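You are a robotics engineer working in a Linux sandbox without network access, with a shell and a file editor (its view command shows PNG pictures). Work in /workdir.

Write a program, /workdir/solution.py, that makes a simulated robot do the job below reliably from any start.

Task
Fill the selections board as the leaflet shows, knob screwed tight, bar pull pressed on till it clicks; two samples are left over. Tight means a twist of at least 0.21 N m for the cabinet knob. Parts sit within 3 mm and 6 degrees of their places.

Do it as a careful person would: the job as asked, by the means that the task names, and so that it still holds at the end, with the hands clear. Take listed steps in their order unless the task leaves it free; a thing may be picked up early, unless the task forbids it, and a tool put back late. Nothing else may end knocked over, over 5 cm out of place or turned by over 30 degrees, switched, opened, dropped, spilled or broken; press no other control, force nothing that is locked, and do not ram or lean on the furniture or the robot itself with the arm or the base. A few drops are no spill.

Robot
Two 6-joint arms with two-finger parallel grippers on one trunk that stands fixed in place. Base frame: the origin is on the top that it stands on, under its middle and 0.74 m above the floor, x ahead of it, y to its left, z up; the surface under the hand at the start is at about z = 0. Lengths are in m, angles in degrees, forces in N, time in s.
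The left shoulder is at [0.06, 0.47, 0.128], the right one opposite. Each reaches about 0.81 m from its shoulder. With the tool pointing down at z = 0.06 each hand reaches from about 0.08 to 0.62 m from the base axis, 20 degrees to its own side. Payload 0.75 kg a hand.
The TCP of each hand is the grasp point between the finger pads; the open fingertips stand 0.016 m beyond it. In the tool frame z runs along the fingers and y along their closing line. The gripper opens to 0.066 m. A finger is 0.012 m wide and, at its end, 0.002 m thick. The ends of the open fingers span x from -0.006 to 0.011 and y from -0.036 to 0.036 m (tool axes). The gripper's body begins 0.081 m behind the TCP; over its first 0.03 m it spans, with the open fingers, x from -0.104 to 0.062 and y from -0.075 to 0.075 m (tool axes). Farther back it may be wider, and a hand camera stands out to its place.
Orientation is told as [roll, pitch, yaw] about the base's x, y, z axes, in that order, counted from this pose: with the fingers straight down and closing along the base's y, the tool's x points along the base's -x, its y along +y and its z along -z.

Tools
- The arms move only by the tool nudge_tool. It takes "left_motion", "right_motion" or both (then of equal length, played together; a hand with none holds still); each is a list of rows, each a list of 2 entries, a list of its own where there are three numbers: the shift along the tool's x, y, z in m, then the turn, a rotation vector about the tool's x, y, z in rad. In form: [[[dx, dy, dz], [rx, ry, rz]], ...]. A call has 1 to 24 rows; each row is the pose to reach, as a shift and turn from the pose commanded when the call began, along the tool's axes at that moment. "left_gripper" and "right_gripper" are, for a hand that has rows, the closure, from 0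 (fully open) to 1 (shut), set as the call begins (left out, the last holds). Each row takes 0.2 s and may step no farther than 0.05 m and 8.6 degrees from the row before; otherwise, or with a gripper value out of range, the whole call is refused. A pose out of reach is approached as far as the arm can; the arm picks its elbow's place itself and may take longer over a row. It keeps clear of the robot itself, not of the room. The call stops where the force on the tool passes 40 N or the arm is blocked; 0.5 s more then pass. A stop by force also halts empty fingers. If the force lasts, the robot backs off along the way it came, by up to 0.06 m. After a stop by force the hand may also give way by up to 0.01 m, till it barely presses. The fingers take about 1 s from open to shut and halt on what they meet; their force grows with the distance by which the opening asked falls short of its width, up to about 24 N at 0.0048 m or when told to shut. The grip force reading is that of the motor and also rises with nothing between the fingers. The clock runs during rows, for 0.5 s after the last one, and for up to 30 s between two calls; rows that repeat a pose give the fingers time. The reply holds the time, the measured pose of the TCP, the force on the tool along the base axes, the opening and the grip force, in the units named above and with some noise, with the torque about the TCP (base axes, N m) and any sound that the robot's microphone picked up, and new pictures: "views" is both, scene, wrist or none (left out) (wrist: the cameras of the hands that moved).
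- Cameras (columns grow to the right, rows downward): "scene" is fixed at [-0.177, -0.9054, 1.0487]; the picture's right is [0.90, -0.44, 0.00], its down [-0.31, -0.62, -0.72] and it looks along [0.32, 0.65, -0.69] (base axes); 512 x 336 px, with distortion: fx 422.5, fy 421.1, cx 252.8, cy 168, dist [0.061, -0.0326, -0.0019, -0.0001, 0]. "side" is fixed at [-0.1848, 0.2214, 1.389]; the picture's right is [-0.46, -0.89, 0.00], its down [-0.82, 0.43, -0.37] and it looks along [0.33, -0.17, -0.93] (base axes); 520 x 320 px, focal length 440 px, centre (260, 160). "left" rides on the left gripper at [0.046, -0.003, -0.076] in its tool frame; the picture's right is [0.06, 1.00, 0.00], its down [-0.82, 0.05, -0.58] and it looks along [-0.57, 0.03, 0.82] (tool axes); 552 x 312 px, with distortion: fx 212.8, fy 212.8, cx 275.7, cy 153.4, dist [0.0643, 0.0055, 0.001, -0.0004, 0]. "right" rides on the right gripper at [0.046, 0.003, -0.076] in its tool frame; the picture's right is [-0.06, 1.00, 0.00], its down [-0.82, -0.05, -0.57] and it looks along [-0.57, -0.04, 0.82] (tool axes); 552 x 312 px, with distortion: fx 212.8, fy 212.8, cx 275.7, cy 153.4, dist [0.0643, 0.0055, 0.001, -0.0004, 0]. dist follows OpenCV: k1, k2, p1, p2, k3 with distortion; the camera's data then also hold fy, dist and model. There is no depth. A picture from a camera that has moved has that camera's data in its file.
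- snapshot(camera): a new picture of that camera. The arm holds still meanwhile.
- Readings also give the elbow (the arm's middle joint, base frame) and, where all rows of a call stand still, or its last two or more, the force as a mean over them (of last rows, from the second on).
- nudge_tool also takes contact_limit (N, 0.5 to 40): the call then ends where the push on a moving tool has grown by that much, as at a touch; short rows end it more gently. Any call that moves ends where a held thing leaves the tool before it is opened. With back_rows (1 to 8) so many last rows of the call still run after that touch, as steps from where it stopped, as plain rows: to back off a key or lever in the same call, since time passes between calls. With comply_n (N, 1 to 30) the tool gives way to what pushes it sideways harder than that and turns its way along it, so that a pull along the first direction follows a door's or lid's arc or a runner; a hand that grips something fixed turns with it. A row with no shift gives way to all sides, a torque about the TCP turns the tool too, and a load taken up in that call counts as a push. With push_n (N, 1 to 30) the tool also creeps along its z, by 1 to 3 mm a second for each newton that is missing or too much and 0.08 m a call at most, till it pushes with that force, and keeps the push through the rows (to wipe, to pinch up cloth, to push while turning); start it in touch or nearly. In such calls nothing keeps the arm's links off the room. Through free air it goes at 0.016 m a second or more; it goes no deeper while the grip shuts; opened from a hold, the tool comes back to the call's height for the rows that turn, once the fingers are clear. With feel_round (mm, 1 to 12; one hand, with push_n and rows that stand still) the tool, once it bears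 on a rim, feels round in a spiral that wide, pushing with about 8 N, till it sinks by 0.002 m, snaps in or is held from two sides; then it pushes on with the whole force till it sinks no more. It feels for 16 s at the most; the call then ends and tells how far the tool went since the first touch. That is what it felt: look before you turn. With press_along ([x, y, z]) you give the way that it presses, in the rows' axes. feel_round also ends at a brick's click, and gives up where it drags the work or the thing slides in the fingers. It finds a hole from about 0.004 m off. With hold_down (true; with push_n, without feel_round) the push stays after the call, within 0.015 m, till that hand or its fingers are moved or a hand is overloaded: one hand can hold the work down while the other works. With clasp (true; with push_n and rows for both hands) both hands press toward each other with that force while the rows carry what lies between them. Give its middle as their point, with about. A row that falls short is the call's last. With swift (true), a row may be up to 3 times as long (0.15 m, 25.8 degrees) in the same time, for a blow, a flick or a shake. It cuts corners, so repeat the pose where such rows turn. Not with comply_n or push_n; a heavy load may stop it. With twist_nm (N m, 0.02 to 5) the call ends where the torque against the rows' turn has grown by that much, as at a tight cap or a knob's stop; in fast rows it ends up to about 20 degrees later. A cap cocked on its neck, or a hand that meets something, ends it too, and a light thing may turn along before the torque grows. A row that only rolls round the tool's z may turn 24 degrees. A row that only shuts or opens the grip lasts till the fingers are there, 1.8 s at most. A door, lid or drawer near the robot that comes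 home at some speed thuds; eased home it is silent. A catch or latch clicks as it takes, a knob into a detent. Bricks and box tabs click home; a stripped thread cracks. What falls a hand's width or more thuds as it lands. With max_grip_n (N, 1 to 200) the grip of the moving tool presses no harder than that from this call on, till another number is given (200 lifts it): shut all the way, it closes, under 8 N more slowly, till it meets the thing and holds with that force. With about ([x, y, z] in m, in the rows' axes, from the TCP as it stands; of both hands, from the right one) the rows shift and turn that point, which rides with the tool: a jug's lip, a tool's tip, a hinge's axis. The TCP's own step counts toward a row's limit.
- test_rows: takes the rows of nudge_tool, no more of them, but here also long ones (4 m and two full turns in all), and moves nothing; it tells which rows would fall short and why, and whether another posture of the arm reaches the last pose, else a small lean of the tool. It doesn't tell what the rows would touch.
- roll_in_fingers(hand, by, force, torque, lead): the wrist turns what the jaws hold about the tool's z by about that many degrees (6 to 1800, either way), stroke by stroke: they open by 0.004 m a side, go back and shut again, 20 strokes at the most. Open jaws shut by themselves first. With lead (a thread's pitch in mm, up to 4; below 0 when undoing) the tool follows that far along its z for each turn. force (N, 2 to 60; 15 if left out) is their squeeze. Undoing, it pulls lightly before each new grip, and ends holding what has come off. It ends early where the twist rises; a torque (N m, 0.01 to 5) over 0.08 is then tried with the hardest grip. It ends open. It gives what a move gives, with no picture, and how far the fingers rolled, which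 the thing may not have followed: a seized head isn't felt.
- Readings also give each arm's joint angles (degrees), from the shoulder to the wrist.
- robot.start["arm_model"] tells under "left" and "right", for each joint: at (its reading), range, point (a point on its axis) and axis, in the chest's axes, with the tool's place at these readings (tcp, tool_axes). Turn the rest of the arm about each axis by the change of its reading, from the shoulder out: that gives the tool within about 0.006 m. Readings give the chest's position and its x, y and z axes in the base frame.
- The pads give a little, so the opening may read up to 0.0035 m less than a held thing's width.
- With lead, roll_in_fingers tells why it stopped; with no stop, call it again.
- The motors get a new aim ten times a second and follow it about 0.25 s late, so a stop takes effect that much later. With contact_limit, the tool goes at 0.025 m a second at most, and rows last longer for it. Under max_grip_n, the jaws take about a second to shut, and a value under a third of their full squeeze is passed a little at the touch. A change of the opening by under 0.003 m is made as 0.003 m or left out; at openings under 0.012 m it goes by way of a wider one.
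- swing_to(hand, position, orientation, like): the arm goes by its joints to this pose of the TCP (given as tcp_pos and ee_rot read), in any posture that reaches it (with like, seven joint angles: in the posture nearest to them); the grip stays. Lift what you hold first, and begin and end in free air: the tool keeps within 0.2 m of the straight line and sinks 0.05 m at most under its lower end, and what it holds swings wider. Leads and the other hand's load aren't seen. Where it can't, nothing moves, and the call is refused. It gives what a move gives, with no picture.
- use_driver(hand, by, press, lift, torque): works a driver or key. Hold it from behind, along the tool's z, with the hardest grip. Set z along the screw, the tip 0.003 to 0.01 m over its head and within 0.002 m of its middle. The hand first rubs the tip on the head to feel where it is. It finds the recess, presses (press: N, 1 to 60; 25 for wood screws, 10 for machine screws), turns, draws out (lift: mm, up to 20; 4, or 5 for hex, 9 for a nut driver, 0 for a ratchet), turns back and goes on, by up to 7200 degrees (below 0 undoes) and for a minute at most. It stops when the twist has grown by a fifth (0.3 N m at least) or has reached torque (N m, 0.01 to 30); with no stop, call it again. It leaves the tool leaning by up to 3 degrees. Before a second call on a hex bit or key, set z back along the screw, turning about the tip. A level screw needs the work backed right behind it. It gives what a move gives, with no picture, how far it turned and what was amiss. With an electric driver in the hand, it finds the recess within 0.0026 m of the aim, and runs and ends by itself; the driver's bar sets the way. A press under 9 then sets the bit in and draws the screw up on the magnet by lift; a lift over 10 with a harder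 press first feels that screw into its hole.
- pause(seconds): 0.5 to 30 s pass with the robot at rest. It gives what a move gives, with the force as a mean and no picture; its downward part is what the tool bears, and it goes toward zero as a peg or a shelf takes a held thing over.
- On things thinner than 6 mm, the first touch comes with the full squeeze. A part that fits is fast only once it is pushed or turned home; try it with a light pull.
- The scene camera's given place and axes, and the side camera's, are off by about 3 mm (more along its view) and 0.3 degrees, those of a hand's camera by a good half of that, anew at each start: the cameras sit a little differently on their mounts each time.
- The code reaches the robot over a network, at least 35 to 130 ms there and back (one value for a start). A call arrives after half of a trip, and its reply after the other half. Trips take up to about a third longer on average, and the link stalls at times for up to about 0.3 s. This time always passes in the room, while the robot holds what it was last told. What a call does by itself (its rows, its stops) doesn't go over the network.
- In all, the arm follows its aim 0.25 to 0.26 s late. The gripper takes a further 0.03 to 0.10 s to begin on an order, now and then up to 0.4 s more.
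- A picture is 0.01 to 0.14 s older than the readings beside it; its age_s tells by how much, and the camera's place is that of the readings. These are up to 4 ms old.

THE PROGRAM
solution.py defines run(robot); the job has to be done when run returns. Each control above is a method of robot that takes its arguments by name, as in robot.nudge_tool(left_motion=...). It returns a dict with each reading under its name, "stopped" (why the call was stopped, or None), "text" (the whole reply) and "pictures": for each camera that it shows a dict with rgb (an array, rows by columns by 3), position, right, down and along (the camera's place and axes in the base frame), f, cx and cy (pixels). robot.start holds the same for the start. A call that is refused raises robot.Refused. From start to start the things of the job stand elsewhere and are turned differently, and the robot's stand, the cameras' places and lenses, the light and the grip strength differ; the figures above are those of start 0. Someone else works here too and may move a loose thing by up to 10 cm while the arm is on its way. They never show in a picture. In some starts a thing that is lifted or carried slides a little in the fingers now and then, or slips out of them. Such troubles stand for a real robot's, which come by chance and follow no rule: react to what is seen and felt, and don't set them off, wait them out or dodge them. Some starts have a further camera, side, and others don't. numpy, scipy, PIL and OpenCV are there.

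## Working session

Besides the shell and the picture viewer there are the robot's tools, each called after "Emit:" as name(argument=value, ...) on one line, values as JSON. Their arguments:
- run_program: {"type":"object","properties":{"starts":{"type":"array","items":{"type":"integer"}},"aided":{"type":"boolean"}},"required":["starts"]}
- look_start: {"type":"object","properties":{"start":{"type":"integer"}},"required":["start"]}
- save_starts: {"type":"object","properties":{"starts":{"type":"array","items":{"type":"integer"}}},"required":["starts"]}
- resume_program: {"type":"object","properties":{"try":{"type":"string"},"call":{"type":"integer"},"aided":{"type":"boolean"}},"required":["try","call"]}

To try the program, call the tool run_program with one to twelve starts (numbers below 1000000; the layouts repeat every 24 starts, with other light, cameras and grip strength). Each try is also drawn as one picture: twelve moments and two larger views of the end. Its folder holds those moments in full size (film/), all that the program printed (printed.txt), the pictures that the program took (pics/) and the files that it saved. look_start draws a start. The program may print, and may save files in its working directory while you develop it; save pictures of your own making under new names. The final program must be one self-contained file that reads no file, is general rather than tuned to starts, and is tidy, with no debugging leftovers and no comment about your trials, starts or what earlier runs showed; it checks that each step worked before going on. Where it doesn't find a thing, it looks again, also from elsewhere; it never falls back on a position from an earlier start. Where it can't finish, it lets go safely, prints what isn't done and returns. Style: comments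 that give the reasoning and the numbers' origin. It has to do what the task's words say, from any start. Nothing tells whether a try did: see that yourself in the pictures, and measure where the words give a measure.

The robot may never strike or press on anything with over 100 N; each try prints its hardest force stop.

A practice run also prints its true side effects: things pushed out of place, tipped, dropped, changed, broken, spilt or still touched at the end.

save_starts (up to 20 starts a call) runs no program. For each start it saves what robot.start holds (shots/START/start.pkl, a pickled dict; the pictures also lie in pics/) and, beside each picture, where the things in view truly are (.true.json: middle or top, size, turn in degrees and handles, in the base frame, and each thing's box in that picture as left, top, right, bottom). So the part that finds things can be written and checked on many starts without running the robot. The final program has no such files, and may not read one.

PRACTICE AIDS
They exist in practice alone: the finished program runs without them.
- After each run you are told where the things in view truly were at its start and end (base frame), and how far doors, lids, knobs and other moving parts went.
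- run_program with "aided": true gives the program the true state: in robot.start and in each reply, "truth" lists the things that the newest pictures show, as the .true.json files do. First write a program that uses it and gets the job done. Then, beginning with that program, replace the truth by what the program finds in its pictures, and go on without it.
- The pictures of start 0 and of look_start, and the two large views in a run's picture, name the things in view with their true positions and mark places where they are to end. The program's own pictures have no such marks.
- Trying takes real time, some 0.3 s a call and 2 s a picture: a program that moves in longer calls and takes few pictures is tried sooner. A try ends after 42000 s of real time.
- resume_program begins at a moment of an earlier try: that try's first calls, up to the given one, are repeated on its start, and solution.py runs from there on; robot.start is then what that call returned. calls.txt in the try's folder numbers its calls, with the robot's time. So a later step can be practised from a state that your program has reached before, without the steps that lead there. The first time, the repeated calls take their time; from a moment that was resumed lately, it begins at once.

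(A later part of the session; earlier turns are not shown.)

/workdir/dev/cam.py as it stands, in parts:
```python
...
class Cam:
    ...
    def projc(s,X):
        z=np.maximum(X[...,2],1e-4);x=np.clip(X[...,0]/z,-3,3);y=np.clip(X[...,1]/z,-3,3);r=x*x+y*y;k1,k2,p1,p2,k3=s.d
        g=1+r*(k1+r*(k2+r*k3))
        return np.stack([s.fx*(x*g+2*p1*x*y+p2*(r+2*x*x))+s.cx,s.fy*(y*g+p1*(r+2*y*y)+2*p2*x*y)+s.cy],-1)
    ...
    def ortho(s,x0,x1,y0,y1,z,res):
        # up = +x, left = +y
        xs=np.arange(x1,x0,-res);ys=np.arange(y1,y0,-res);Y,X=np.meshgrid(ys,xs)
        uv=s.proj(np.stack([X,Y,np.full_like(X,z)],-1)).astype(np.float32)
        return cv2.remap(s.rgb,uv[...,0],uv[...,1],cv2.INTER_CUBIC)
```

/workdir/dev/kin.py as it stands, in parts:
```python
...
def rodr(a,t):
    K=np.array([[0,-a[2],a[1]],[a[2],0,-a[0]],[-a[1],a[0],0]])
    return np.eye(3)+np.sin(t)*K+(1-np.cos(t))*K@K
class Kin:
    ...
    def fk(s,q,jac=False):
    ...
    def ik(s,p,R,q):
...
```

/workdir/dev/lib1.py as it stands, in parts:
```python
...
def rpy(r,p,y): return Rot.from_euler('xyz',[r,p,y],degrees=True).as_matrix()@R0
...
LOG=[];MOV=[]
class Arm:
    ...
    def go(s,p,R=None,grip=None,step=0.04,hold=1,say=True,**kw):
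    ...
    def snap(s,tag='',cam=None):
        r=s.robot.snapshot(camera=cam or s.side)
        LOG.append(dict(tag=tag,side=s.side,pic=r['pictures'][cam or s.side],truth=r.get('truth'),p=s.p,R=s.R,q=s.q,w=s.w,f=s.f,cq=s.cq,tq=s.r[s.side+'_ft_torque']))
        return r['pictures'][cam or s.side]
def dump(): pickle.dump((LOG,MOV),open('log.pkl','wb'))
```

View /workdir/tmp/a.png

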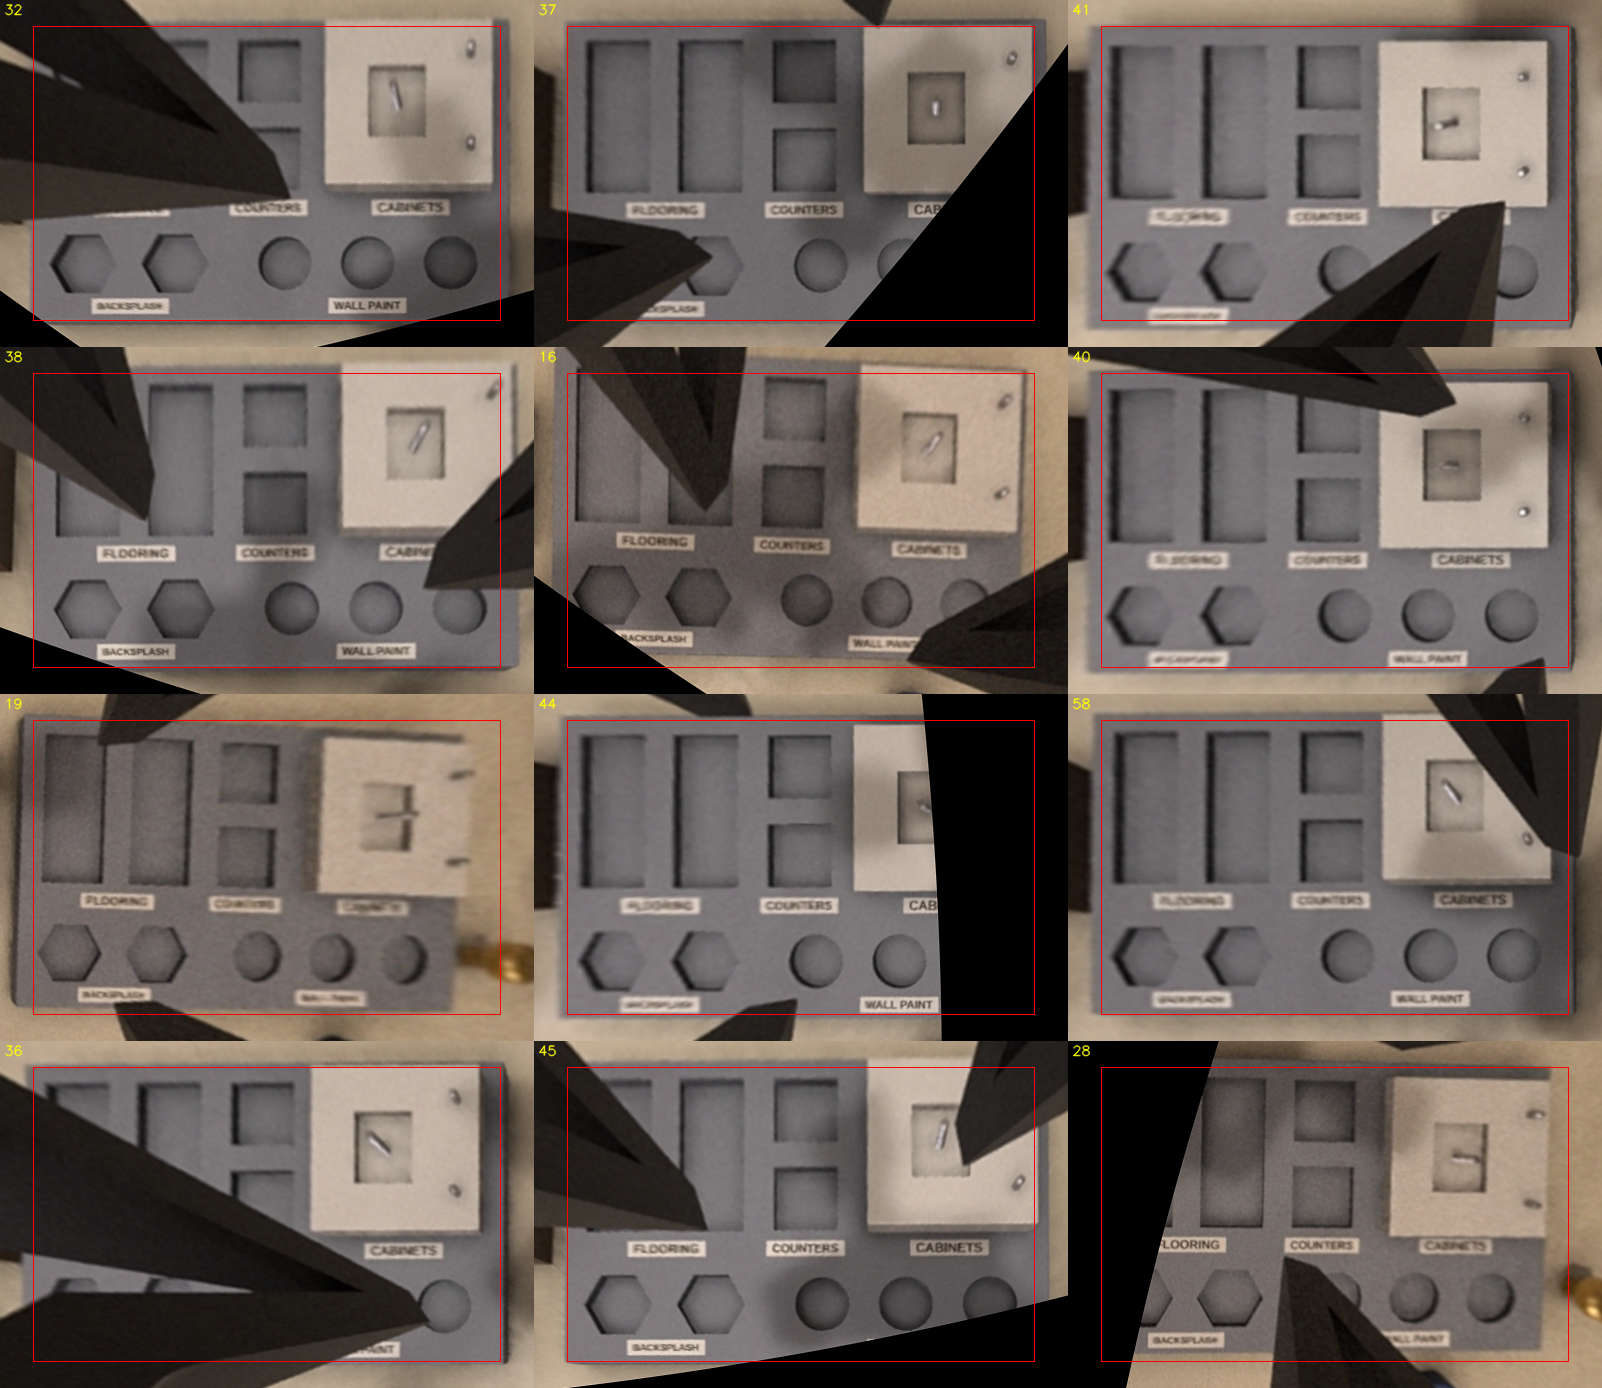

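```bash
cd /workdir; cat > dev/brd.py <<'EOF'
import numpy as np,cv2
from scipy.spatial.transform import Rotation as Rot
from cam import *
PAR=dict(zt=12.,zd=22.,hx=-67,h1=134.7,h2=68.8,hr=21.5,cx=-67,c1=-11.7,c2=-71.7,c3=-132.5,cr=19.5,
 s1x=73.5,s2x=9,sy=0,sw=23,f1=137,f2=69,fx=41,fl=55.5,fw=23.5,
 lx1=-28,lx2=-98,lh=6,lw=28,l1=102,l2=0,l3=-103,l4=102,l5=-72,dx=41,dy=-103,dw=60,dl=60,rx=41,ry=-94,rw=21,rl=26,bw=175,bl=110)
def poly(V,z,sign,step,trim=2.0):
    # V counter-clockwise; sign=+1: outside brighter
    P=[];N=[]
    V=np.array(V,float)
    for a,b,n in zip(V,np.roll(V,-1,0),step):
        d=b-a;L=np.linalg.norm(d);t=d/L
        s=np.linspace(trim,L-trim,n)
        P.append(np.c_[a+s[:,None]*t,np.full(n,z)]);N.append(np.tile([t[1]*sign,-t[0]*sign,0],(n,1)))
    return np.vstack(P),np.vstack(N)
def rect(x,y,l,w,z,sign,n): return poly([(x-l,y-w),(x+l,y-w),(x+l,y+w),(x-l,y+w)],z,sign,[n[0],n[1]]*2)
def circ(x,y,r,z,sign,n):
    a=np.arange(n)*2*np.pi/n;u=np.c_[np.cos(a),np.sin(a),0*a]
    return np.array([x,y,z])+r*u,u*sign
def hexa(x,y,r,z,sign,n):
    a=np.radians(30+60*np.arange(6));R=r/np.cos(np.pi/6)
    return poly(np.c_[x+R*np.cos(a),y+R*np.sin(a)],z,sign,[n]*6)
def model(p):
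    zt=p['zt'];G={}
    G['h1']=hexa(p['hx'],p['h1'],p['hr'],zt,1,5);G['h2']=hexa(p['hx'],p['h2'],p['hr'],zt,1,5)
    for c in ('c1','c2','c3'):G[c]=circ(p['cx'],p[c],p['cr'],zt,1,28)
    for c in ('s1','s2'):G[c]=rect(p[c+'x'],p['sy'],p['sw'],p['sw'],zt,1,(9,9))
    for c in ('f1','f2'):G[c]=rect(p['fx'],p[c],p['fl'],p['fw'],zt,1,(20,9))
    for c in ('l1','l2','l3','l4','l5'):G[c]=rect(p['lx1'] if c<'l4' else p['lx2'],p[c],p['lh'],p['lw'],zt,-1,(3,12))
    G['door']=rect(p['dx'],p['dy'],p['dl'],p['dw'],p['zd'],-1,(22,22))
    G['dr']=rect(p['rx'],p['ry'],p['rl'],p['rw'],p['zd'],1,(9,9))
    G['b']=rect(0,0,p['bl'],p['bw'],zt,1,(30,45))
    P=np.vstack([g[0] for g in G.values()])/1000;N=np.vstack([g[1] for g in G.values()])
    g=np.concatenate([[k]*len(v[0]) for k,v in G.items()])
    return P,N,g
def fingermask(side,_c={}):
    m=np.zeros((312,552),np.uint8)
    if side=='left':
        a=[(0,138),(204,98),(210,120),(130,312),(0,312)];b=[(347,106),(552,150),(552,312),(400,312),(340,128)]
    else:
        a=[(0,150),(198,106),(206,128),(148,312),(0,312)];b=[(348,97),(552,135),(552,312),(425,312),(342,120)]
    for q in (a,b):cv2.fillPoly(m,[np.array(q,np.int32)],1)
    return cv2.dilate(m,np.ones((7,7),np.uint8))
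def project(cam,R,t,P,N):
    X=(P-t)@R;T=np.cross([0,0,1.],N)
    uv=cam.projc(X);ut=cam.projc(X+1e-4*T@R)-uv;un=cam.projc(X+1e-4*N@R)-uv
    n=np.stack([ut[:,1],-ut[:,0]],1);n/=np.linalg.norm(n,axis=1)[:,None]+1e-12;n*=np.sign((n*un).sum(1))[:,None]
    return uv,n,X[:,2]
def visible(P,N,g,t,p):
    ok=np.ones(len(P),bool)
    # outlines count only where they are silhouettes
    out=np.where((g=='b')[:,None],N,-N);far=((t-P)*out).sum(1)<0
    ok&=~(((g=='b')|(g=='door'))&~far)
    low=P[:,2]<p['zd']/1000-1e-4
    Q=P+(t-P)*((p['zd']/1000-P[:,2])/(t[2]-P[:,2]))[:,None]
    ok&=~(low&(abs(Q[:,0]*1000-p['dx'])<p['dl']+1.5)&(abs(Q[:,1]*1000-p['dy'])<p['dw']+1.5))
    return ok
def inview(uv,z,mask,m=4):
    ok=(z>0.02)&(uv[...,0]>m)&(uv[...,0]<551-m)&(uv[...,1]>m)&(uv[...,1]<311-m)
    return ok&(mask[np.clip(uv[...,1],0,311).astype(int),np.clip(uv[...,0],0,551).astype(int)]==0)
def measure(I,uv,n,rng):
    s=np.arange(-rng-1,rng+1.01,0.25);t=np.stack([-n[:,1],n[:,0]],1)
    pr=0
    for o in (-1,0,1):
        q=(uv[:,None]+s[None,:,None]*n[:,None]+o*t[:,None]).astype(np.float32)
        pr=pr+cv2.remap(I,q[...,0],q[...,1],cv2.INTER_CUBIC,borderMode=cv2.BORDER_REPLICATE)/3
    d=(pr[:,6:]-pr[:,:-6])/pr.mean(1)[:,None];s=s[3:-3]
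    sc=d*np.exp(-0.5*(s/(rng*0.9))**2)
    pk=(d[:,1:-1]>=d[:,:-2])&(d[:,1:-1]>d[:,2:])
    k=np.argmax(np.where(pk,sc[:,1:-1],-1),1)+1;i=np.arange(len(k))
    a,b,c=d[i,k-1],d[i,k],d[i,k+1]
    off=s[k]+0.25*np.clip(0.5*(a-c)/np.minimum(a-2*b+c,-1e-9),-1,1)
    return off,np.where(pk[i,k-1],b,0)
def pert(R,t,x,c):
    dR=Rot.from_rotvec(x[3:]).as_matrix()
    return dR@R,c+dR@(t-c)+x[:3]
def search(cam,R,t,mask,p,sig=(0.008,0.04),seed=0):
    P,N,g=model(p);ok=visible(P,N,g,t,p);P,N,g=P[ok],N[ok],g[ok]
    uv,n,z=project(cam,R,t,P,N);ok=inview(uv,z,mask,-10);P,n,g=P[ok],n[ok],g[ok]
    if len(P)<30:return R,t,0
    I=np.log(cam.rgb.astype(np.float32).mean(2)+10)
    rng=np.random.default_rng(seed);c=t+R[:,2]*0.1
    X=rng.normal(size=(6000,6))*np.repeat(sig,3)
    for it,s in enumerate((4,4,3,3,2,2,1.5,1.5,1,1)):
        B=cv2.GaussianBlur(I,(0,0),s);mk=1-cv2.dilate(mask,np.ones((int(2*s)+1,)*2,np.uint8))
        gx=cv2.Sobel(B,cv2.CV_32F,1,0,scale=s/8)*mk;gy=cv2.Sobel(B,cv2.CV_32F,0,1,scale=s/8)*mk
        dR=Rot.from_rotvec(X[:,3:]).as_matrix();RR=dR@R;tt=c+dR@(t-c)+X[:,:3]
        uv=cam.projc((P[None]-tt[:,None])@RR).astype(np.float32)
        v=cv2.remap(gx,uv[...,0],uv[...,1],1)*n[:,0]+cv2.remap(gy,uv[...,0],uv[...,1],1)*n[:,1]
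        sc=np.tanh(v/0.05).mean(1)-0.002*((X/np.repeat(sig,3))**2).sum(1)
        o=np.argsort(-sc);E=X[o[:60]];best=X[o[0]];bs=sc[o[0]]
        i=rng.integers(60,size=(3,1200));X=np.vstack([E,E[i[0]]+0.4*(E[i[1]]-E[i[2]])+rng.normal(size=(1200,6))*np.repeat(sig,3)*0.01*s])
    return *pert(R,t,best,c),bs
def refine(cam,R,t,mask,p,rngs=(4,3,2,2,2)):
    I=cam.rgb.astype(np.float32).mean(2)+10
    P0,N0,g0=model(p)
    for rng in rngs:
        uv,n,z=project(cam,R,t,P0,N0);ok=visible(P0,N0,g0,t,p)&inview(uv,z,mask);idx=np.where(ok)[0]
        if len(idx)<20:return None
        off,st=measure(I,uv[idx],n[idx],rng);q=uv[idx]+off[:,None]*n[idx];nn=n[idx];w0=np.clip(st/0.12,0,1)*(st>0.03)
        for it in range(3):
            f=lambda x:((cam.projc((P0[idx]-pert(R,t,x,t)[1])@pert(R,t,x,t)[0])-q)*nn).sum(1)
            r=f(np.zeros(6));J=np.stack([(f(e*1e-6)-r)/1e-6 for e in np.eye(6)],1)
            w=w0/(1+(r/(0.2*rng))**2);H=J.T@(J*w[:,None])+np.eye(6)*1e2
            R,t=pert(R,t,-np.linalg.solve(H,J.T@(w*r)),t)
    return dict(R=R,t=t,idx=idx,q=q,n=nn,w0=w0,r=r,H=H,frac=np.mean((abs(r)<0.7)&(w0>0.2)))
EOF
cat > dev/ba.py <<'EOF'
import sys;sys.path.insert(0,'dev')
from brd import *;from mont import *;import pickle
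L,M=pickle.load(open('runs/005_start0/log.pkl','rb'));B=np.array([0.305,-0.01,0])
V=[];p=dict(PAR)
for i,l in enumerate(L):
    if l['tag']!='board':continue
    cam=Cam(l['pic']);m=fingermask(l['side'])
    R,t,s=search(cam,cam.R,cam.t-B,m,p)
    f=refine(cam,R,t,m,p)
    if f is None: continue
    print(i,round(s,2),len(f['idx']),round(f['frac'],2),((f['t']+B-cam.t)*1000).round(1),np.degrees(Rot.from_matrix(f['R']@cam.R.T).as_rotvec()).round(1))
    if len(f['idx'])>150 and f['frac']>0.5:V.append((i,cam,m,f))
pickle.dump(V,open('tmp/V.pkl','wb'))
EOF
time python3 dev/ba.py
```

```text
0 0.73 311 0.68 [ 0.2 -0.3 -2.9] [-1.7  1.7  1.3]
1 0.78 463 0.68 [-4.2  2.5 -5.3] [-2.6  0.3  1.8]
2 0.83 478 0.74 [-3.5 -1.8 -1.2] [-1.6  1.2  1.2]
3 0.72 532 0.64 [-3.1  0.9 -2.5] [-1.9  1.4  1.9]
4 0.79 315 0.79 [-3.9  1.4 -2.8] [-2.   0.7  2. ]
5 0.82 419 0.76 [-4.3 -1.3 -2.9] [-1.7  0.9  1.7]
6 0.8 524 0.8 [-4.5  1.1 -3.9] [-2.2  0.8  1.8]
7 0.77 324 0.82 [-4.8  2.1 -2.9] [-2.4  0.4  2.1]
8 0.72 343 0.63 [ 0.3  0.2 -2.7] [-1.8  1.5  1.4]
9 0.81 481 0.76 [-3.4  1.1 -3.4] [-2.2  1.2  1.5]
10 0.82 567 0.71 [-4.5  1.6 -4.4] [-2.4  0.6  2.1]
11 0.82 394 0.83 [-3.5 -1.9 -1.7] [-1.5  1.   1.6]
12 0.81 486 0.81 [-6.   0.2 -1.9] [-1.9  1.4  1.5]
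13 0.82 448 0.75 [-5.  -0.8 -1.8] [-2.   1.1  1.5]
14 0.72 458 0.68 [-5.6  3.1 -4.4] [-2.4  0.2  2.1]
15 0.87 434 0.77 [-4.  -0.2 -2.5] [-2.1  0.9  1.7]
16 0.86 503 0.76 [-4.7  0.6 -2.8] [-2.   0.7  1.1]
17 0.8 462 0.64 [-4.9 -1.1 -4.4] [-1.9  0.3  2.1]
18 0.81 559 0.71 [-3.   1.9 -4.8] [-2.3  0.6  2.2]
19 0.83 640 0.78 [-3.6  1.9 -4.8] [-2.6  0.6  1.6]
20 0.8 537 0.77 [-3.4  0.9 -2.8] [-2.   1.3  1.7]
21 0.81 527 0.68 [-4.1  2.4 -5. ] [-2.4  0.7  1.3]
22 0.79 355 0.66 [-3.7  0.7 -3.9] [-2.3  0.6  2. ]
23 0.77 414 0.65 [-3.7  3.2 -5.1] [-2.8  0.2  1.8]
24 0.83 429 0.71 [-2.  -0.3 -0.8] [-1.9  0.9  1.8]
25 0.8 598 0.7 [-4.1  1.9 -4.8] [-2.5  0.8  1.7]
26 0.79 587 0.76 [-4.   1.3 -3.2] [-2.2  1.   1.8]
27 0.73 330 0.66 [-3.   0.8 -5.4] [-2.5  0.5  2.4]
28 0.77 513 0.67 [-3.1  2.9 -4.5] [-2.4  0.7  1.1]
29 0.78 461 0.6 [-4.5  0.  -3.5] [-1.9  1.1  2. ]
32 0.88 454 0.74 [ 0.7  4.3 -9.7] [ 0.3 -0.4 -0.1]
33 0.73 326 0.61 [ -0.2   0.3 -11.8] [ 0.9 -0.9  0.2]
34 0.84 408 0.81 [  0.2   4.2 -10.8] [ 0.4 -0.3 -0.1]
35 0.8 601 0.84 [ -0.9   3.1 -12.9] [ 0.5 -0.4  0. ]
36 0.82 267 0.85 [ -1.7   4.  -11.1] [ 0.2 -0.8 -0.1]
37 0.79 482 0.76 [  0.    4.  -10.1] [ 0.5 -0.2 -0.1]
38 0.85 505 0.79 [  0.6   5.2 -11.4] [ 0.1 -0.6 -0.1]
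39 0.67 605 0.69 [ -2.    2.5 -10.8] [ 0.2 -0.3 -0.2]
40 0.79 592 0.82 [ -5.3   2.2 -10.9] [ 0.3 -0.8 -0.3]
41 0.75 557 0.79 [-1.8  3.3 -9.5] [ 0.1 -0.5 -0.1]
42 0.69 649 0.87 [ -0.8   3.3 -11.4] [ 0.4 -0.4 -0. ]
43 0.73 482 0.72 [ -4.    2.4 -11.2] [ 0.5 -0.8 -0.2]
44 0.79 570 0.81 [ -2.1   4.7 -11. ] [ 0.4 -0.5 -0. ]
45 0.83 494 0.7 [  0.7   5.1 -10. ] [ 0.2 -0.4 -0.1]
46 0.65 334 0.68 [ -0.7   3.1 -11. ] [0.2 0.  0. ]
47 0.68 574 0.85 [ -0.7   4.2 -13.1] [ 0.6 -0.4  0.1]
48 0.7 527 0.65 [ -1.2   3.7 -10.6] [ 0.  -0.4  0.2]
49 0.74 483 0.68 [ -2.3   4.4 -10.2] [ 0.1 -0.6 -0. ]
50 0.83 439 0.83 [  0.1   4.4 -10.5] [ 0.5 -0.3  0. ]
51 0.75 446 0.74 [ -0.9   5.4 -10.7] [ 0.2 -0.3  0.1]
52 0.73 459 0.62 [ -2.5   3.1 -11.9] [ 0.4 -0.6 -0.1]
53 0.77 596 0.76 [ -1.4   4.  -11.3] [ 0.3 -0.5 -0.1]
54 0.77 455 0.71 [ -0.5   3.1 -10.6] [ 0.4 -0.2 -0.1]
55 0.8 403 0.79 [  0.3   3.5 -12.3] [ 0.3 -0.5 -0.1]
56 0.76 479 0.74 [  1.7   2.8 -11.2] [0.6 0.1 0.1]
57 0.61 244 0.67 [ -0.6   3.3 -13.7] [ 0.7 -0.3 -0.1]
58 0.82 593 0.91 [ -1.8   3.4 -13.1] [ 0.6 -0.5 -0. ]
59 0.86 405 0.72 [  0.5   4.2 -10.4] [ 0.2 -0.4 -0.2]
60 0.8 585 0.82 [ -2.5   2.9 -11.9] [ 0.4 -0.5  0. ]
61 0.75 335 0.75 [  0.7   3.4 -10.3] [0.6 0.1 0.1]
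real	0m26.637s
user	0m23.871s
sys	0m5.093s
```

```bash
cd /workdir; cat > dev/ba2.py <<'EOF'
import sys;sys.path.insert(0,'dev')
from brd import *;from mont import *;import pickle
V=pickle.load(open('tmp/V.pkl','rb'));p=dict(PAR)
keys=[k for k in p if k not in('zt','bw')]
for outer in range(6):
    V=[(i,cam,m,refine(cam,f['R'],f['t'],m,p,(3,2,2) if outer<3 else (2,2))) for i,cam,m,f in V]
    P0=model(p)[0];D=[]
    for k in keys:
        q=dict(p);q[k]+=0.01;D.append(model(q)[0])
    H=np.eye(len(keys))*1e-3;b=np.zeros(len(keys));rs=[]
    for i,cam,m,f in V:
        F=lambda P,x:((cam.projc((P[f['idx']]-pert(f['R'],f['t'],x,f['t'])[1])@pert(f['R'],f['t'],x,f['t'])[0])-f['q'])*f['n']).sum(1)
        r=F(P0,np.zeros(6));Jc=np.stack([(F(P0,e*1e-6)-r)/1e-6 for e in np.eye(6)],1);Jp=np.stack([(F(d,np.zeros(6))-r)/0.01 for d in D],1)
        w=f['w0']/(1+(r/0.5)**2);A=Jc.T@(Jc*w[:,None]);Bm=Jc.T@(Jp*w[:,None])
        H+=Jp.T@(Jp*w[:,None])-Bm.T@np.linalg.solve(A,Bm);b+=Jp.T@(w*r)-Bm.T@np.linalg.solve(A,Jc.T@(w*r));rs.append(r[f['w0']>0.2])
    d=-np.linalg.solve(H,b)
    for k,x in zip(keys,d):p[k]+=x*1.3
    print(np.median(abs(np.concatenate(rs))))
print({k:round(float(v),2) for k,v in p.items()})
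pickle.dump((V,p),open('tmp/V2.pkl','wb'))
# mean rectified picture
acc={}
for name,z,box,res in (('top',p['zt'],(-.12,.12,-.185,.185),0.00025),('door',p['zd'],(-.03,.11,-.175,-.035),0.00025)):
    S=[]
    for i,cam,m,f in V:
        cam.R,cam.t=f['R'],f['t'];rgb=cam.rgb
        im=cam.ortho(*box,z/1000,res).astype(np.float32);cam.rgb=(1-m).astype(np.float32);w=cam.ortho(*box,z/1000,res)>0.99;cam.rgb=rgb
        xs=np.arange(box[1],box[0],-res);ys=np.arange(box[3],box[2],-res);Y,X=np.meshgrid(ys,xs)
        w=w/(((X-cam.t[0])**2+(Y-cam.t[1])**2+cam.t[2]**2)**4)
        S=[im*w[...,None],w] if not S else [S[0]+im*w[...,None],S[1]+w]
    im=np.clip(S[0]/S[1][...,None]*1.3,0,255).astype(np.uint8)
    P,N,g=model(p)
    for a in P[abs(P[:,2]-z/1000)<1e-4]: cv2.circle(im,(int(round((box[3]-a[1])/res)),int(round((box[1]-a[0])/res))),1,(255,0,0),-1)
    cv2.imwrite(f'tmp/{name}.png',im[:,:,::-1])
EOF
time python3 dev/ba2.py
```

```text
0.31398472256357046
0.13691751159223448
0.12158084644491199
0.12039604205242241
0.12081765675341864
0.12093555206110819
{'zt': 12.0, 'zd': 24.07, 'hx': -68.4, 'h1': 135.59, 'h2': 68.27, 'hr': 21.48, 'cx': -68.41, 'c1': -12.09, 'c2': -72.34, 'c3': -132.58, 'cr': 19.4, 's1x': 72.38, 's2x': 8.01, 'sy': -0.03, 'sw': 23.04, 'f1': 135.65, 'f2': 68.33, 'fx': 40.22, 'fl': 55.76, 'fw': 23.53, 'lx1': -28.14, 'lx2': -99.59, 'lh': 5.7, 'lw': 28.26, 'l1': 100.48, 'l2': -0.02, 'l3': -103.5, 'l4': 100.47, 'l5': -72.34, 'dx': 40.05, 'dy': -103.36, 'dw': 58.02, 'dl': 57.09, 'rx': 40.14, 'ry': -95.42, 'rw': 19.99, 'rl': 25.04, 'bw': 175.0, 'bl': 109.93}
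real	0m17.393s
user	0m16.843s
sys	0m2.084s
```

View /workdir/tmp/top.png

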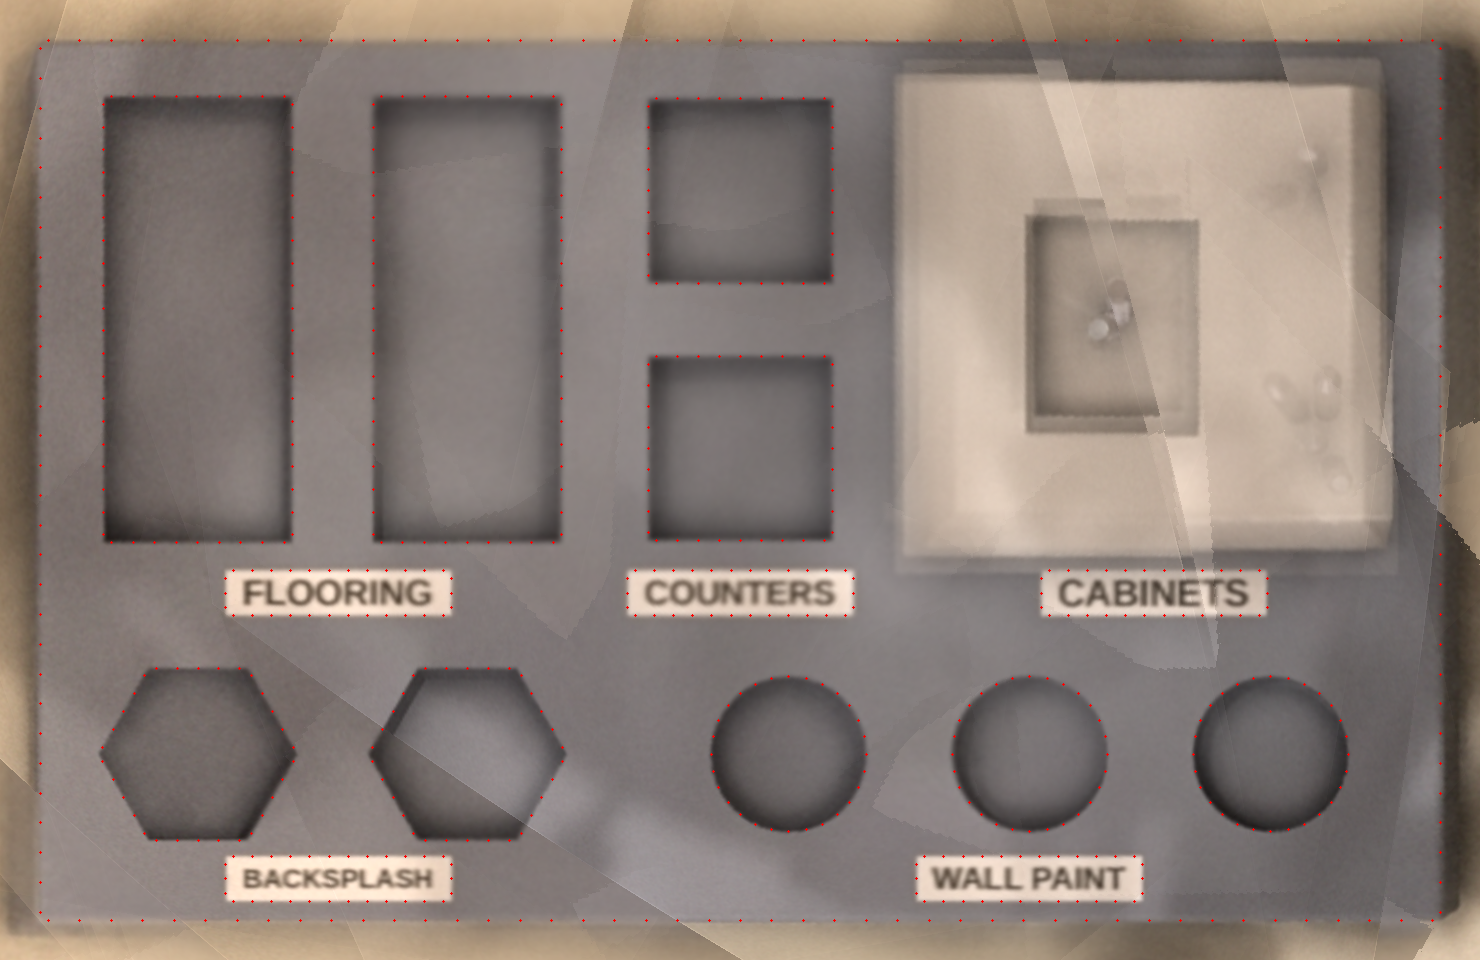

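```bash
cd /workdir; cat >> dev/brd.py <<'EOF'
NOM=dict(zt=12.,zd=24.,hx=-68,h1=135,h2=68,hr=21.4,cx=-68,c1=-12,c2=-72,c3=-132,cr=19.35,
 s1x=72,s2x=8,sy=0,sw=22.95,f1=135,f2=68,fx=40,fl=55.5,fw=23.45,
 lx1=-28,lx2=-99.1,lh=5.68,lw=28.13,l1=100,l2=0,l3=-103,l4=100,l5=-72,dx=39.9,dy=-102.9,dw=57.8,dl=56.85,rx=40,ry=-95,rw=19.9,rl=24.9,bw=174.3,bl=109.45)
EOF
cat > dev/e3.py <<'EOF'
def run(robot):
    L=Arm(robot,'left');Rr=Arm(robot,'right')
    b=[t for t in robot.start['truth'] if t['name']=='selections board'][0]['centre']
    rng=np.random.default_rng(int(robot.start['left_tcp_pos'][0]*1e4))
    Rr.go([0.30,-0.40,0.25],rpy(0,0,0),say=False)
    for A,sg in ((L,1),(Rr,-1)):
        n=0
        while n<36:
            z=rng.uniform(0.075,0.25)
            p=np.array([rng.uniform(0.12,0.40),b[1]+sg*rng.uniform(-0.08,0.36),z])
            if np.hypot(p[0],p[1])<0.18 or np.hypot(p[0]-0.06,p[1]-sg*0.47)<0.2: continue
            aim=np.degrees(np.arctan2(b[1]-p[1],b[0]-p[0]))
            yaw=np.clip(aim+rng.uniform(-40,40),-130,130)
            if sg*yaw>60: continue
            R=Rot.from_euler('z',yaw,degrees=True).as_matrix()@rpy(rng.uniform(-15,15),rng.uniform(-25,15),0)
            if not A.ok(p,R): continue
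            A.go(p,R,say=False);A.snap('board');n+=1
            if n%4==0:
                for k in range(4):
                    A.go(A.cp+rng.normal(size=3)*0.003,say=False)
                A.snap('board')
        A.go([A.cp[0],A.cp[1],0.17],say=False);A.go([0.3,sg*0.3,0.22],rpy(0,0,0),say=False);A.go([0.3,sg*0.4,0.25],rpy(0,0,0),say=False)
    LOG.append(dict(tag='start',start=robot.start))
    dump()
EOF
cat dev/kin.py dev/lib1.py dev/e3.py > solution.py
```

```text
(no output)
```

Emit:
run_program(starts=[1,2], aided=true)

```text
start 1: the program ran to its end; ended at 276 s after 242 calls; force stops 0; side effects: none; picture: runs/006_start1/film.png
truly, at the start (base frame, m): oak flooring sample middle [0.286, 0.391, 0.01], turned -102.0 degrees; walnut flooring sample middle [0.254, 0.169, 0.01], turned -73.0 degrees; marble counter sample middle [0.094, 0.326, 0.01], turned -19.0 degrees; granite counter sample middle [0.099, 0.228, 0.01], turned 3.0 degrees; teal hexagon tile middle [0.101, -0.34, 0.009], turned 1.0 degrees; orange hexagon tile middle [0.043, -0.108, 0.009], turned -94.0 degrees; green paint puck middle [0.259, -0.281, 0.009], turned -125.0 degrees; blue paint puck middle [0.231, -0.498, 0.009], turned -92.0 degrees; yellow paint puck middle [0.538, -0.368, 0.009], turned 132.0 degrees; knob backplate middle [0.232, -0.569, 0.005], turned 161.0 degrees; cabinet knob middle [0.393, -0.301, 0.015], turned 91.0 degrees; bar pull middle [0.33, -0.397, 0.007], turned -66.0 degrees; selections leaflet middle [0.501, -0.002, 0.133], turned -85.0 degrees; selections board middle [0.255, -0.06, 0.023], turned -90.0 degrees; pink paint puck middle [0.172, -0.36, 0.009], turned -90.0 degrees; ash flooring sample middle [0.31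, 0.25, 0.01], turned -90.0 degrees
truly, at the end (base frame, m): oak flooring sample middle [0.286, 0.391, 0.01], turned -102.0 degrees; walnut flooring sample middle [0.254, 0.169, 0.01], turned -73.0 degrees; marble counter sample middle [0.094, 0.326, 0.01], turned -19.0 degrees; granite counter sample middle [0.099, 0.228, 0.01], turned 3.0 degrees; teal hexagon tile middle [0.101, -0.34, 0.009], turned 1.0 degrees; orange hexagon tile middle [0.043, -0.108, 0.009], turned -94.0 degrees; green paint puck middle [0.259, -0.281, 0.009], turned -125.0 degrees; blue paint puck middle [0.231, -0.498, 0.009], turned -92.0 degrees; yellow paint puck middle [0.538, -0.368, 0.009], turned 132.0 degrees; knob backplate middle [0.232, -0.569, 0.005], turned 161.0 degrees; cabinet knob middle [0.393, -0.301, 0.015], turned 91.0 degrees; bar pull middle [0.33, -0.397, 0.007], turned -66.0 degrees; pink paint puck middle [0.172, -0.36, 0.009], turned -90.0 degrees; ash flooring sample middle [0.31, 0.25, 0.01], turned -90.0 degrees; selections board middle [0.255, -0.06, 0.023], turned -90.0 degrees; porch column middle [0.378, 0.745, 0.024], turned -90.0 degrees

start 2: the program ran to its end; ended at 282 s after 241 calls; force stops 0; side effects: none; picture: runs/006_start2/film.png
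truly, at the start (base frame, m): oak flooring sample middle [0.518, 0.463, 0.01], turned -89.0 degrees; walnut flooring sample middle [0.344, 0.283, 0.01], turned -94.0 degrees; marble counter sample middle [0.229, 0.447, 0.01], turned -46.0 degrees; granite counter sample middle [0.218, 0.324, 0.01], turned -137.0 degrees; teal hexagon tile middle [0.109, -0.196, 0.009], turned 135.0 degrees; orange hexagon tile middle [0.316, -0.211, 0.009], turned 38.0 degrees; green paint puck middle [0.13, -0.298, 0.009], turned 146.0 degrees; blue paint puck middle [0.379, -0.332, 0.009], turned 71.0 degrees; yellow paint puck middle [0.574, -0.294, 0.009], turned 56.0 degrees; knob backplate middle [0.482, -0.439, 0.005], turned -18.0 degrees; cabinet knob middle [0.311, -0.33, 0.015], turned -19.0 degrees; bar pull middle [0.459, -0.25, 0.007], turned -71.0 degrees; ash flooring sample middle [0.36, 0.35, 0.01], turned -90.0 degrees; selections leaflet middle [0.56, 0.072, 0.133], turned -83.0 degrees; selections board middle [0.305, 0.04, 0.023], turned -90.0 degrees; pink paint puck middle [0.222, -0.26, 0.009], turned -90.0 degrees
truly, at the end (base frame, m): oak flooring sample middle [0.518, 0.463, 0.01], turned -89.0 degrees; walnut flooring sample middle [0.344, 0.283, 0.01], turned -94.0 degrees; marble counter sample middle [0.229, 0.447, 0.01], turned -46.0 degrees; granite counter sample middle [0.218, 0.324, 0.01], turned -137.0 degrees; teal hexagon tile middle [0.109, -0.196, 0.009], turned 135.0 degrees; orange hexagon tile middle [0.316, -0.211, 0.009], turned 38.0 degrees; green paint puck middle [0.13, -0.298, 0.009], turned 146.0 degrees; blue paint puck middle [0.379, -0.332, 0.009], turned 71.0 degrees; yellow paint puck middle [0.574, -0.294, 0.009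], turned 56.0 degrees; knob backplate middle [0.482, -0.439, 0.005], turned -18.0 degrees; cabinet knob middle [0.311, -0.33, 0.015], turned -19.0 degrees; bar pull middle [0.459, -0.25, 0.007], turned -71.0 degrees; ash flooring sample middle [0.36, 0.35, 0.01], turned -90.0 degrees
```

```bash
cd /workdir; cat > dev/trk.py <<'EOF'
import sys;sys.path.insert(0,'dev')
from brd import *;import pickle
for run in sys.argv[1:]:
    L,M=pickle.load(open(f'runs/{run}/log.pkl','rb'));s=int(run.split('start')[1])
    st=pickle.load(open(f'shots/{s}/start.pkl','rb'))
    B=None;out=[]
    for l in L:
        for t in l.get('truth') or []:
            if t['name']=='selections board':B=np.array(t['centre'])*[1,1,0]
    for i,l in enumerate(L):
        if l['tag']!='board':continue
        cam=Cam(l['pic']);m=fingermask(l['side'])
        R,t,s=search(cam,cam.R,cam.t-B,m,NOM)
        f=refine(cam,R,t,m,NOM)
        if f is None or len(f['idx'])<150 or f['frac']<0.75: continue
        out.append(dict(i=i,side=l['side'],q=l['q'],cq=l['cq'],p=l['p'],Rt=l['R'],f=l['f'],tq=l['tq'],cR=cam.R,ct=cam.t,R=f['R'],t=f['t']+B,H=f['H'],B=B))
    print(run,len(out),len(L))
    pickle.dump((out,M,{k:st[k] for k in ('arm_model','chest position')}),open(f'tmp/trk_{run}.pkl','wb'))
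EOF
(python3 dev/trk.py 005_start0 006_start1 & python3 dev/trk.py 006_start2; wait)
cat > dev/em.py <<'EOF'
import sys;sys.path.insert(0,'dev')
from brd import *;from kin import *;import pickle,glob
from scipy.optimize import least_squares
np.set_printoptions(precision=2,suppress=True,linewidth=200)
def grav(K,q):
    # moment arms of forearm / hand masses about each joint
    R=np.eye(3);t=np.zeros(3);A=[];P=[]
    for i in range(6):
        A.append(R@K.ax[i]);P.append(R@K.pt[i]+t)
        Ri=rodr(K.ax[i],q[i]-K.q0[i]);t=t+R@(K.pt[i]-Ri@K.pt[i]);R=R@Ri
    p=R@K.p0+t
    m=[(1,0.8,0.55*P[2]+0.45*P[1]),(2,0.75,0.5*(P[2]+P[4])),(4,0.85,0.55*P[4]+0.45*p)]
    return np.array([sum(w*9.81*np.cross(c-P[j],[0,0,-1])@A[j] for k,w,c in m if k>=j or k==4) for j in range(6)])
for fn in sorted(glob.glob('tmp/trk_*.pkl')):
    D,M,st=pickle.load(open(fn,'rb'))
    for side in ('left','right'):
        K=Kin(st,side);S=[d for d in D if d['side']==side]
        sg=1 if side=='left' else -1
        for d in S:
            d['qq']=K.ik(d['p'],d['Rt'],d['q']);d['J']=K.fk(d['qq'],True)[2];d['g']=grav(K,d['qq'])
            J=d['J'].copy();J[:3]+=np.cross(J[3:].T,d['ct']-d['p']).T;d['Jc']=J
            d['e']=np.r_[d['t']-d['ct'],Rot.from_matrix(d['R']@d['cR'].T).as_rotvec()]
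        def feats(d,which):
            F=[]
            if 'o' in which:F.append(d['Jc']*0.01745)
            if 'm' in which:F.append(np.block([[d['Rt']*1e-3,np.zeros((3,3))],[np.zeros((3,3)),d['Rt']*0.01745]]))
            if 'g' in which:F.append((d['Jc']*d['g']*0.01745)[:,1:5])
            if 'z' in which:F.append(np.array([[0,0,1e-3,0,0,0]]).T)
            if 'b' in which:F.append(np.block([[np.eye(3)*1e-3,np.cross(np.eye(3),d['ct']-[0.06,sg*0.47,0]).T*0.01745],[np.zeros((3,3)),np.eye(3)*0.01745]]))
            if 'k' in which:F.append(d['Jc']*(d['qq']-d['cq']))
            if 's' in which:F.append(d['Jc']*(d['qq']-K.q0)*0.01745)
            return np.hstack(F)
        for which in ('om','omg','omgz','omgb','omgzk','omgzs'):
            A=[];b=[]
            for d in S:
                C=np.linalg.inv(d['H']/0.3**2)+np.diag([2e-4]*3+[1e-3]*3)**2;W=np.linalg.cholesky(np.linalg.inv(C)).T
                A.append(W@feats(d,which));b.append(W@d['e'])
            A=np.vstack(A);b=np.concatenate(b);x=np.linalg.solve(A.T@A+np.eye(A.shape[1])*0.1,A.T@b)
            E=np.array([d['e']-feats(d,which)@x for d in S])
            Et=np.array([e[:3]+np.cross(e[3:],d['p']-d['ct']) for e,d in zip(E,S)])
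            print(fn[8:-4],side[0],which,'chi',round(np.sqrt(np.mean((b-A@x)**2)),2),'tcp',Et.std(0)*1000,'rot',np.degrees(E[:,3:].std(0)), x if which in('omgz',) else '')
EOF
python3 dev/em.py
```

```text
006_start2 88 91
005_start0 60 64
006_start1 87 91
005_start0 l om chi 2.67 tcp [0.5  1.08 0.57] rot [0.1  0.07 0.08] 
005_start0 l omg chi 2.48 tcp [0.4  0.93 0.47] rot [0.15 0.11 0.05] 
005_start0 l omgz chi 1.93 tcp [0.39 0.74 0.45] rot [0.12 0.07 0.04] [-0.05 -1.08  0.77  1.65 -0.87  1.83  1.35 -0.11 -2.94  0.06 -0.33  0.46  0.06 -0.11  0.01 -0.13 -9.62]
005_start0 l omgb chi 0.84 tcp [0.24 0.15 0.2 ] rot [0.06 0.08 0.03] 
005_start0 l omgzk chi 1.88 tcp [0.39 0.67 0.45] rot [0.12 0.08 0.04] 
005_start0 l omgzs chi 1.64 tcp [0.52 0.49 0.34] rot [0.11 0.08 0.03] 
005_start0 r om chi 2.21 tcp [0.72 0.8  0.44] rot [0.06 0.06 0.06] 
005_start0 r omg chi 2.06 tcp [0.62 0.59 0.47] rot [0.12 0.1  0.04] 
005_start0 r omgz chi 1.36 tcp [0.51 0.33 0.4 ] rot [0.06 0.06 0.04] [  0.4    0.04  -0.14  -0.34  -0.27   2.14  -1.38   0.03   1.74  -0.11  -0.17  -1.61   0.01  -0.02  -0.14  -0.47 -10.09]
005_start0 r omgb chi 0.69 tcp [0.21 0.2  0.2 ] rot [0.04 0.06 0.02] 
005_start0 r omgzk chi 1.3 tcp [0.46 0.31 0.4 ] rot [0.06 0.06 0.04] 
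005_start0 r omgzs chi 1.36 tcp [0.51 0.32 0.4 ] rot [0.06 0.06 0.04] 
006_start1 l om chi 1.85 tcp [0.78 0.49 0.6 ] rot [0.08 0.1  0.12] 
006_start1 l omg chi 1.78 tcp [0.67 0.42 0.6 ] rot [0.1  0.12 0.11] 
006_start1 l omgz chi 1.24 tcp [0.45 0.32 0.59] rot [0.07 0.1  0.05] [-0.42 -0.06 -0.09  1.24  0.47  0.72 -1.34 -1.53 -2.08 -0.17 -0.07  0.04  0.01  0.02 -0.25 -0.18 -6.81]
006_start1 l omgb chi 0.85 tcp [0.34 0.26 0.42] rot [0.05 0.08 0.04] 
006_start1 l omgzk chi 1.2 tcp [0.45 0.33 0.58] rot [0.07 0.09 0.05] 
006_start1 l omgzs chi 1.2 tcp [0.45 0.32 0.56] rot [0.06 0.1  0.05] 
006_start1 r om chi 2.54 tcp [0.87 1.   1.04] rot [0.12 0.09 0.13] 
006_start1 r omg chi 2.3 tcp [0.68 0.76 1.  ] rot [0.15 0.14 0.1 ] 
006_start1 r omgz chi 1.34 tcp [0.43 0.45 0.97] rot [0.12 0.07 0.05] [ 0.39 -0.   -0.12 -0.34 -0.29  4.04  1.5  -1.46 -2.12  0.2  -0.06 -1.43  0.01  0.02 -0.09 -0.33 -8.12]
006_start1 r omgb chi 1.06 tcp [0.38 0.44 0.98] rot [0.1  0.05 0.05] 
006_start1 r omgzk chi 1.32 tcp [0.44 0.45 0.95] rot [0.11 0.06 0.05] 
006_start1 r omgzs chi 1.31 tcp [0.46 0.4  0.93] rot [0.11 0.07 0.05] 
006_start2 l om chi 4.42 tcp [0.9  1.58 1.63] rot [0.24 0.2  0.08] 
006_start2 l omg chi 4.1 tcp [0.83 1.59 1.04] rot [0.31 0.22 0.06] 
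006_start2 l omgz chi 4.07 tcp [0.86 1.58 1.01] rot [0.31 0.21 0.06] [ -0.97   1.34  -1.27   0.47   3.58 -22.61  -0.4  -11.     5.99   0.01  -0.08 -18.91  -0.08  -0.04   0.16   0.62  -2.11]
006_start2 l omgb chi 1.06 tcp [0.38 0.29 0.4 ] rot [0.06 0.07 0.05] 
006_start2 l omgzk chi 4.03 tcp [0.83 1.55 1.  ] rot [0.31 0.21 0.06] 
006_start2 l omgzs chi 3.67 tcp [0.82 1.08 0.98] rot [0.28 0.22 0.17] 
006_start2 r om chi 3.28 tcp [1.04 1.25 1.14] rot [0.15 0.16 0.22] 
006_start2 r omg chi 2.95 tcp [0.93 1.13 1.11] rot [0.15 0.13 0.16] 
006_start2 r omgz chi 2.56 tcp [0.87 1.02 1.14] rot [0.13 0.12 0.11] [ 1.8  -0.21  0.47 -3.12 -1.43 -0.1   0.26  7.09  0.4  -0.15  0.01  6.65  0.01 -0.19  0.64  0.48 -7.24]
006_start2 r omgb chi 1.34 tcp [0.5  0.57 0.81] rot [0.07 0.09 0.07] 
006_start2 r omgzk chi 2.52 tcp [0.9  0.96 1.16] rot [0.12 0.12 0.11] 
006_start2 r omgzs chi 2.45 tcp [1.01 0.85 1.05] rot [0.13 0.14 0.11] 
```

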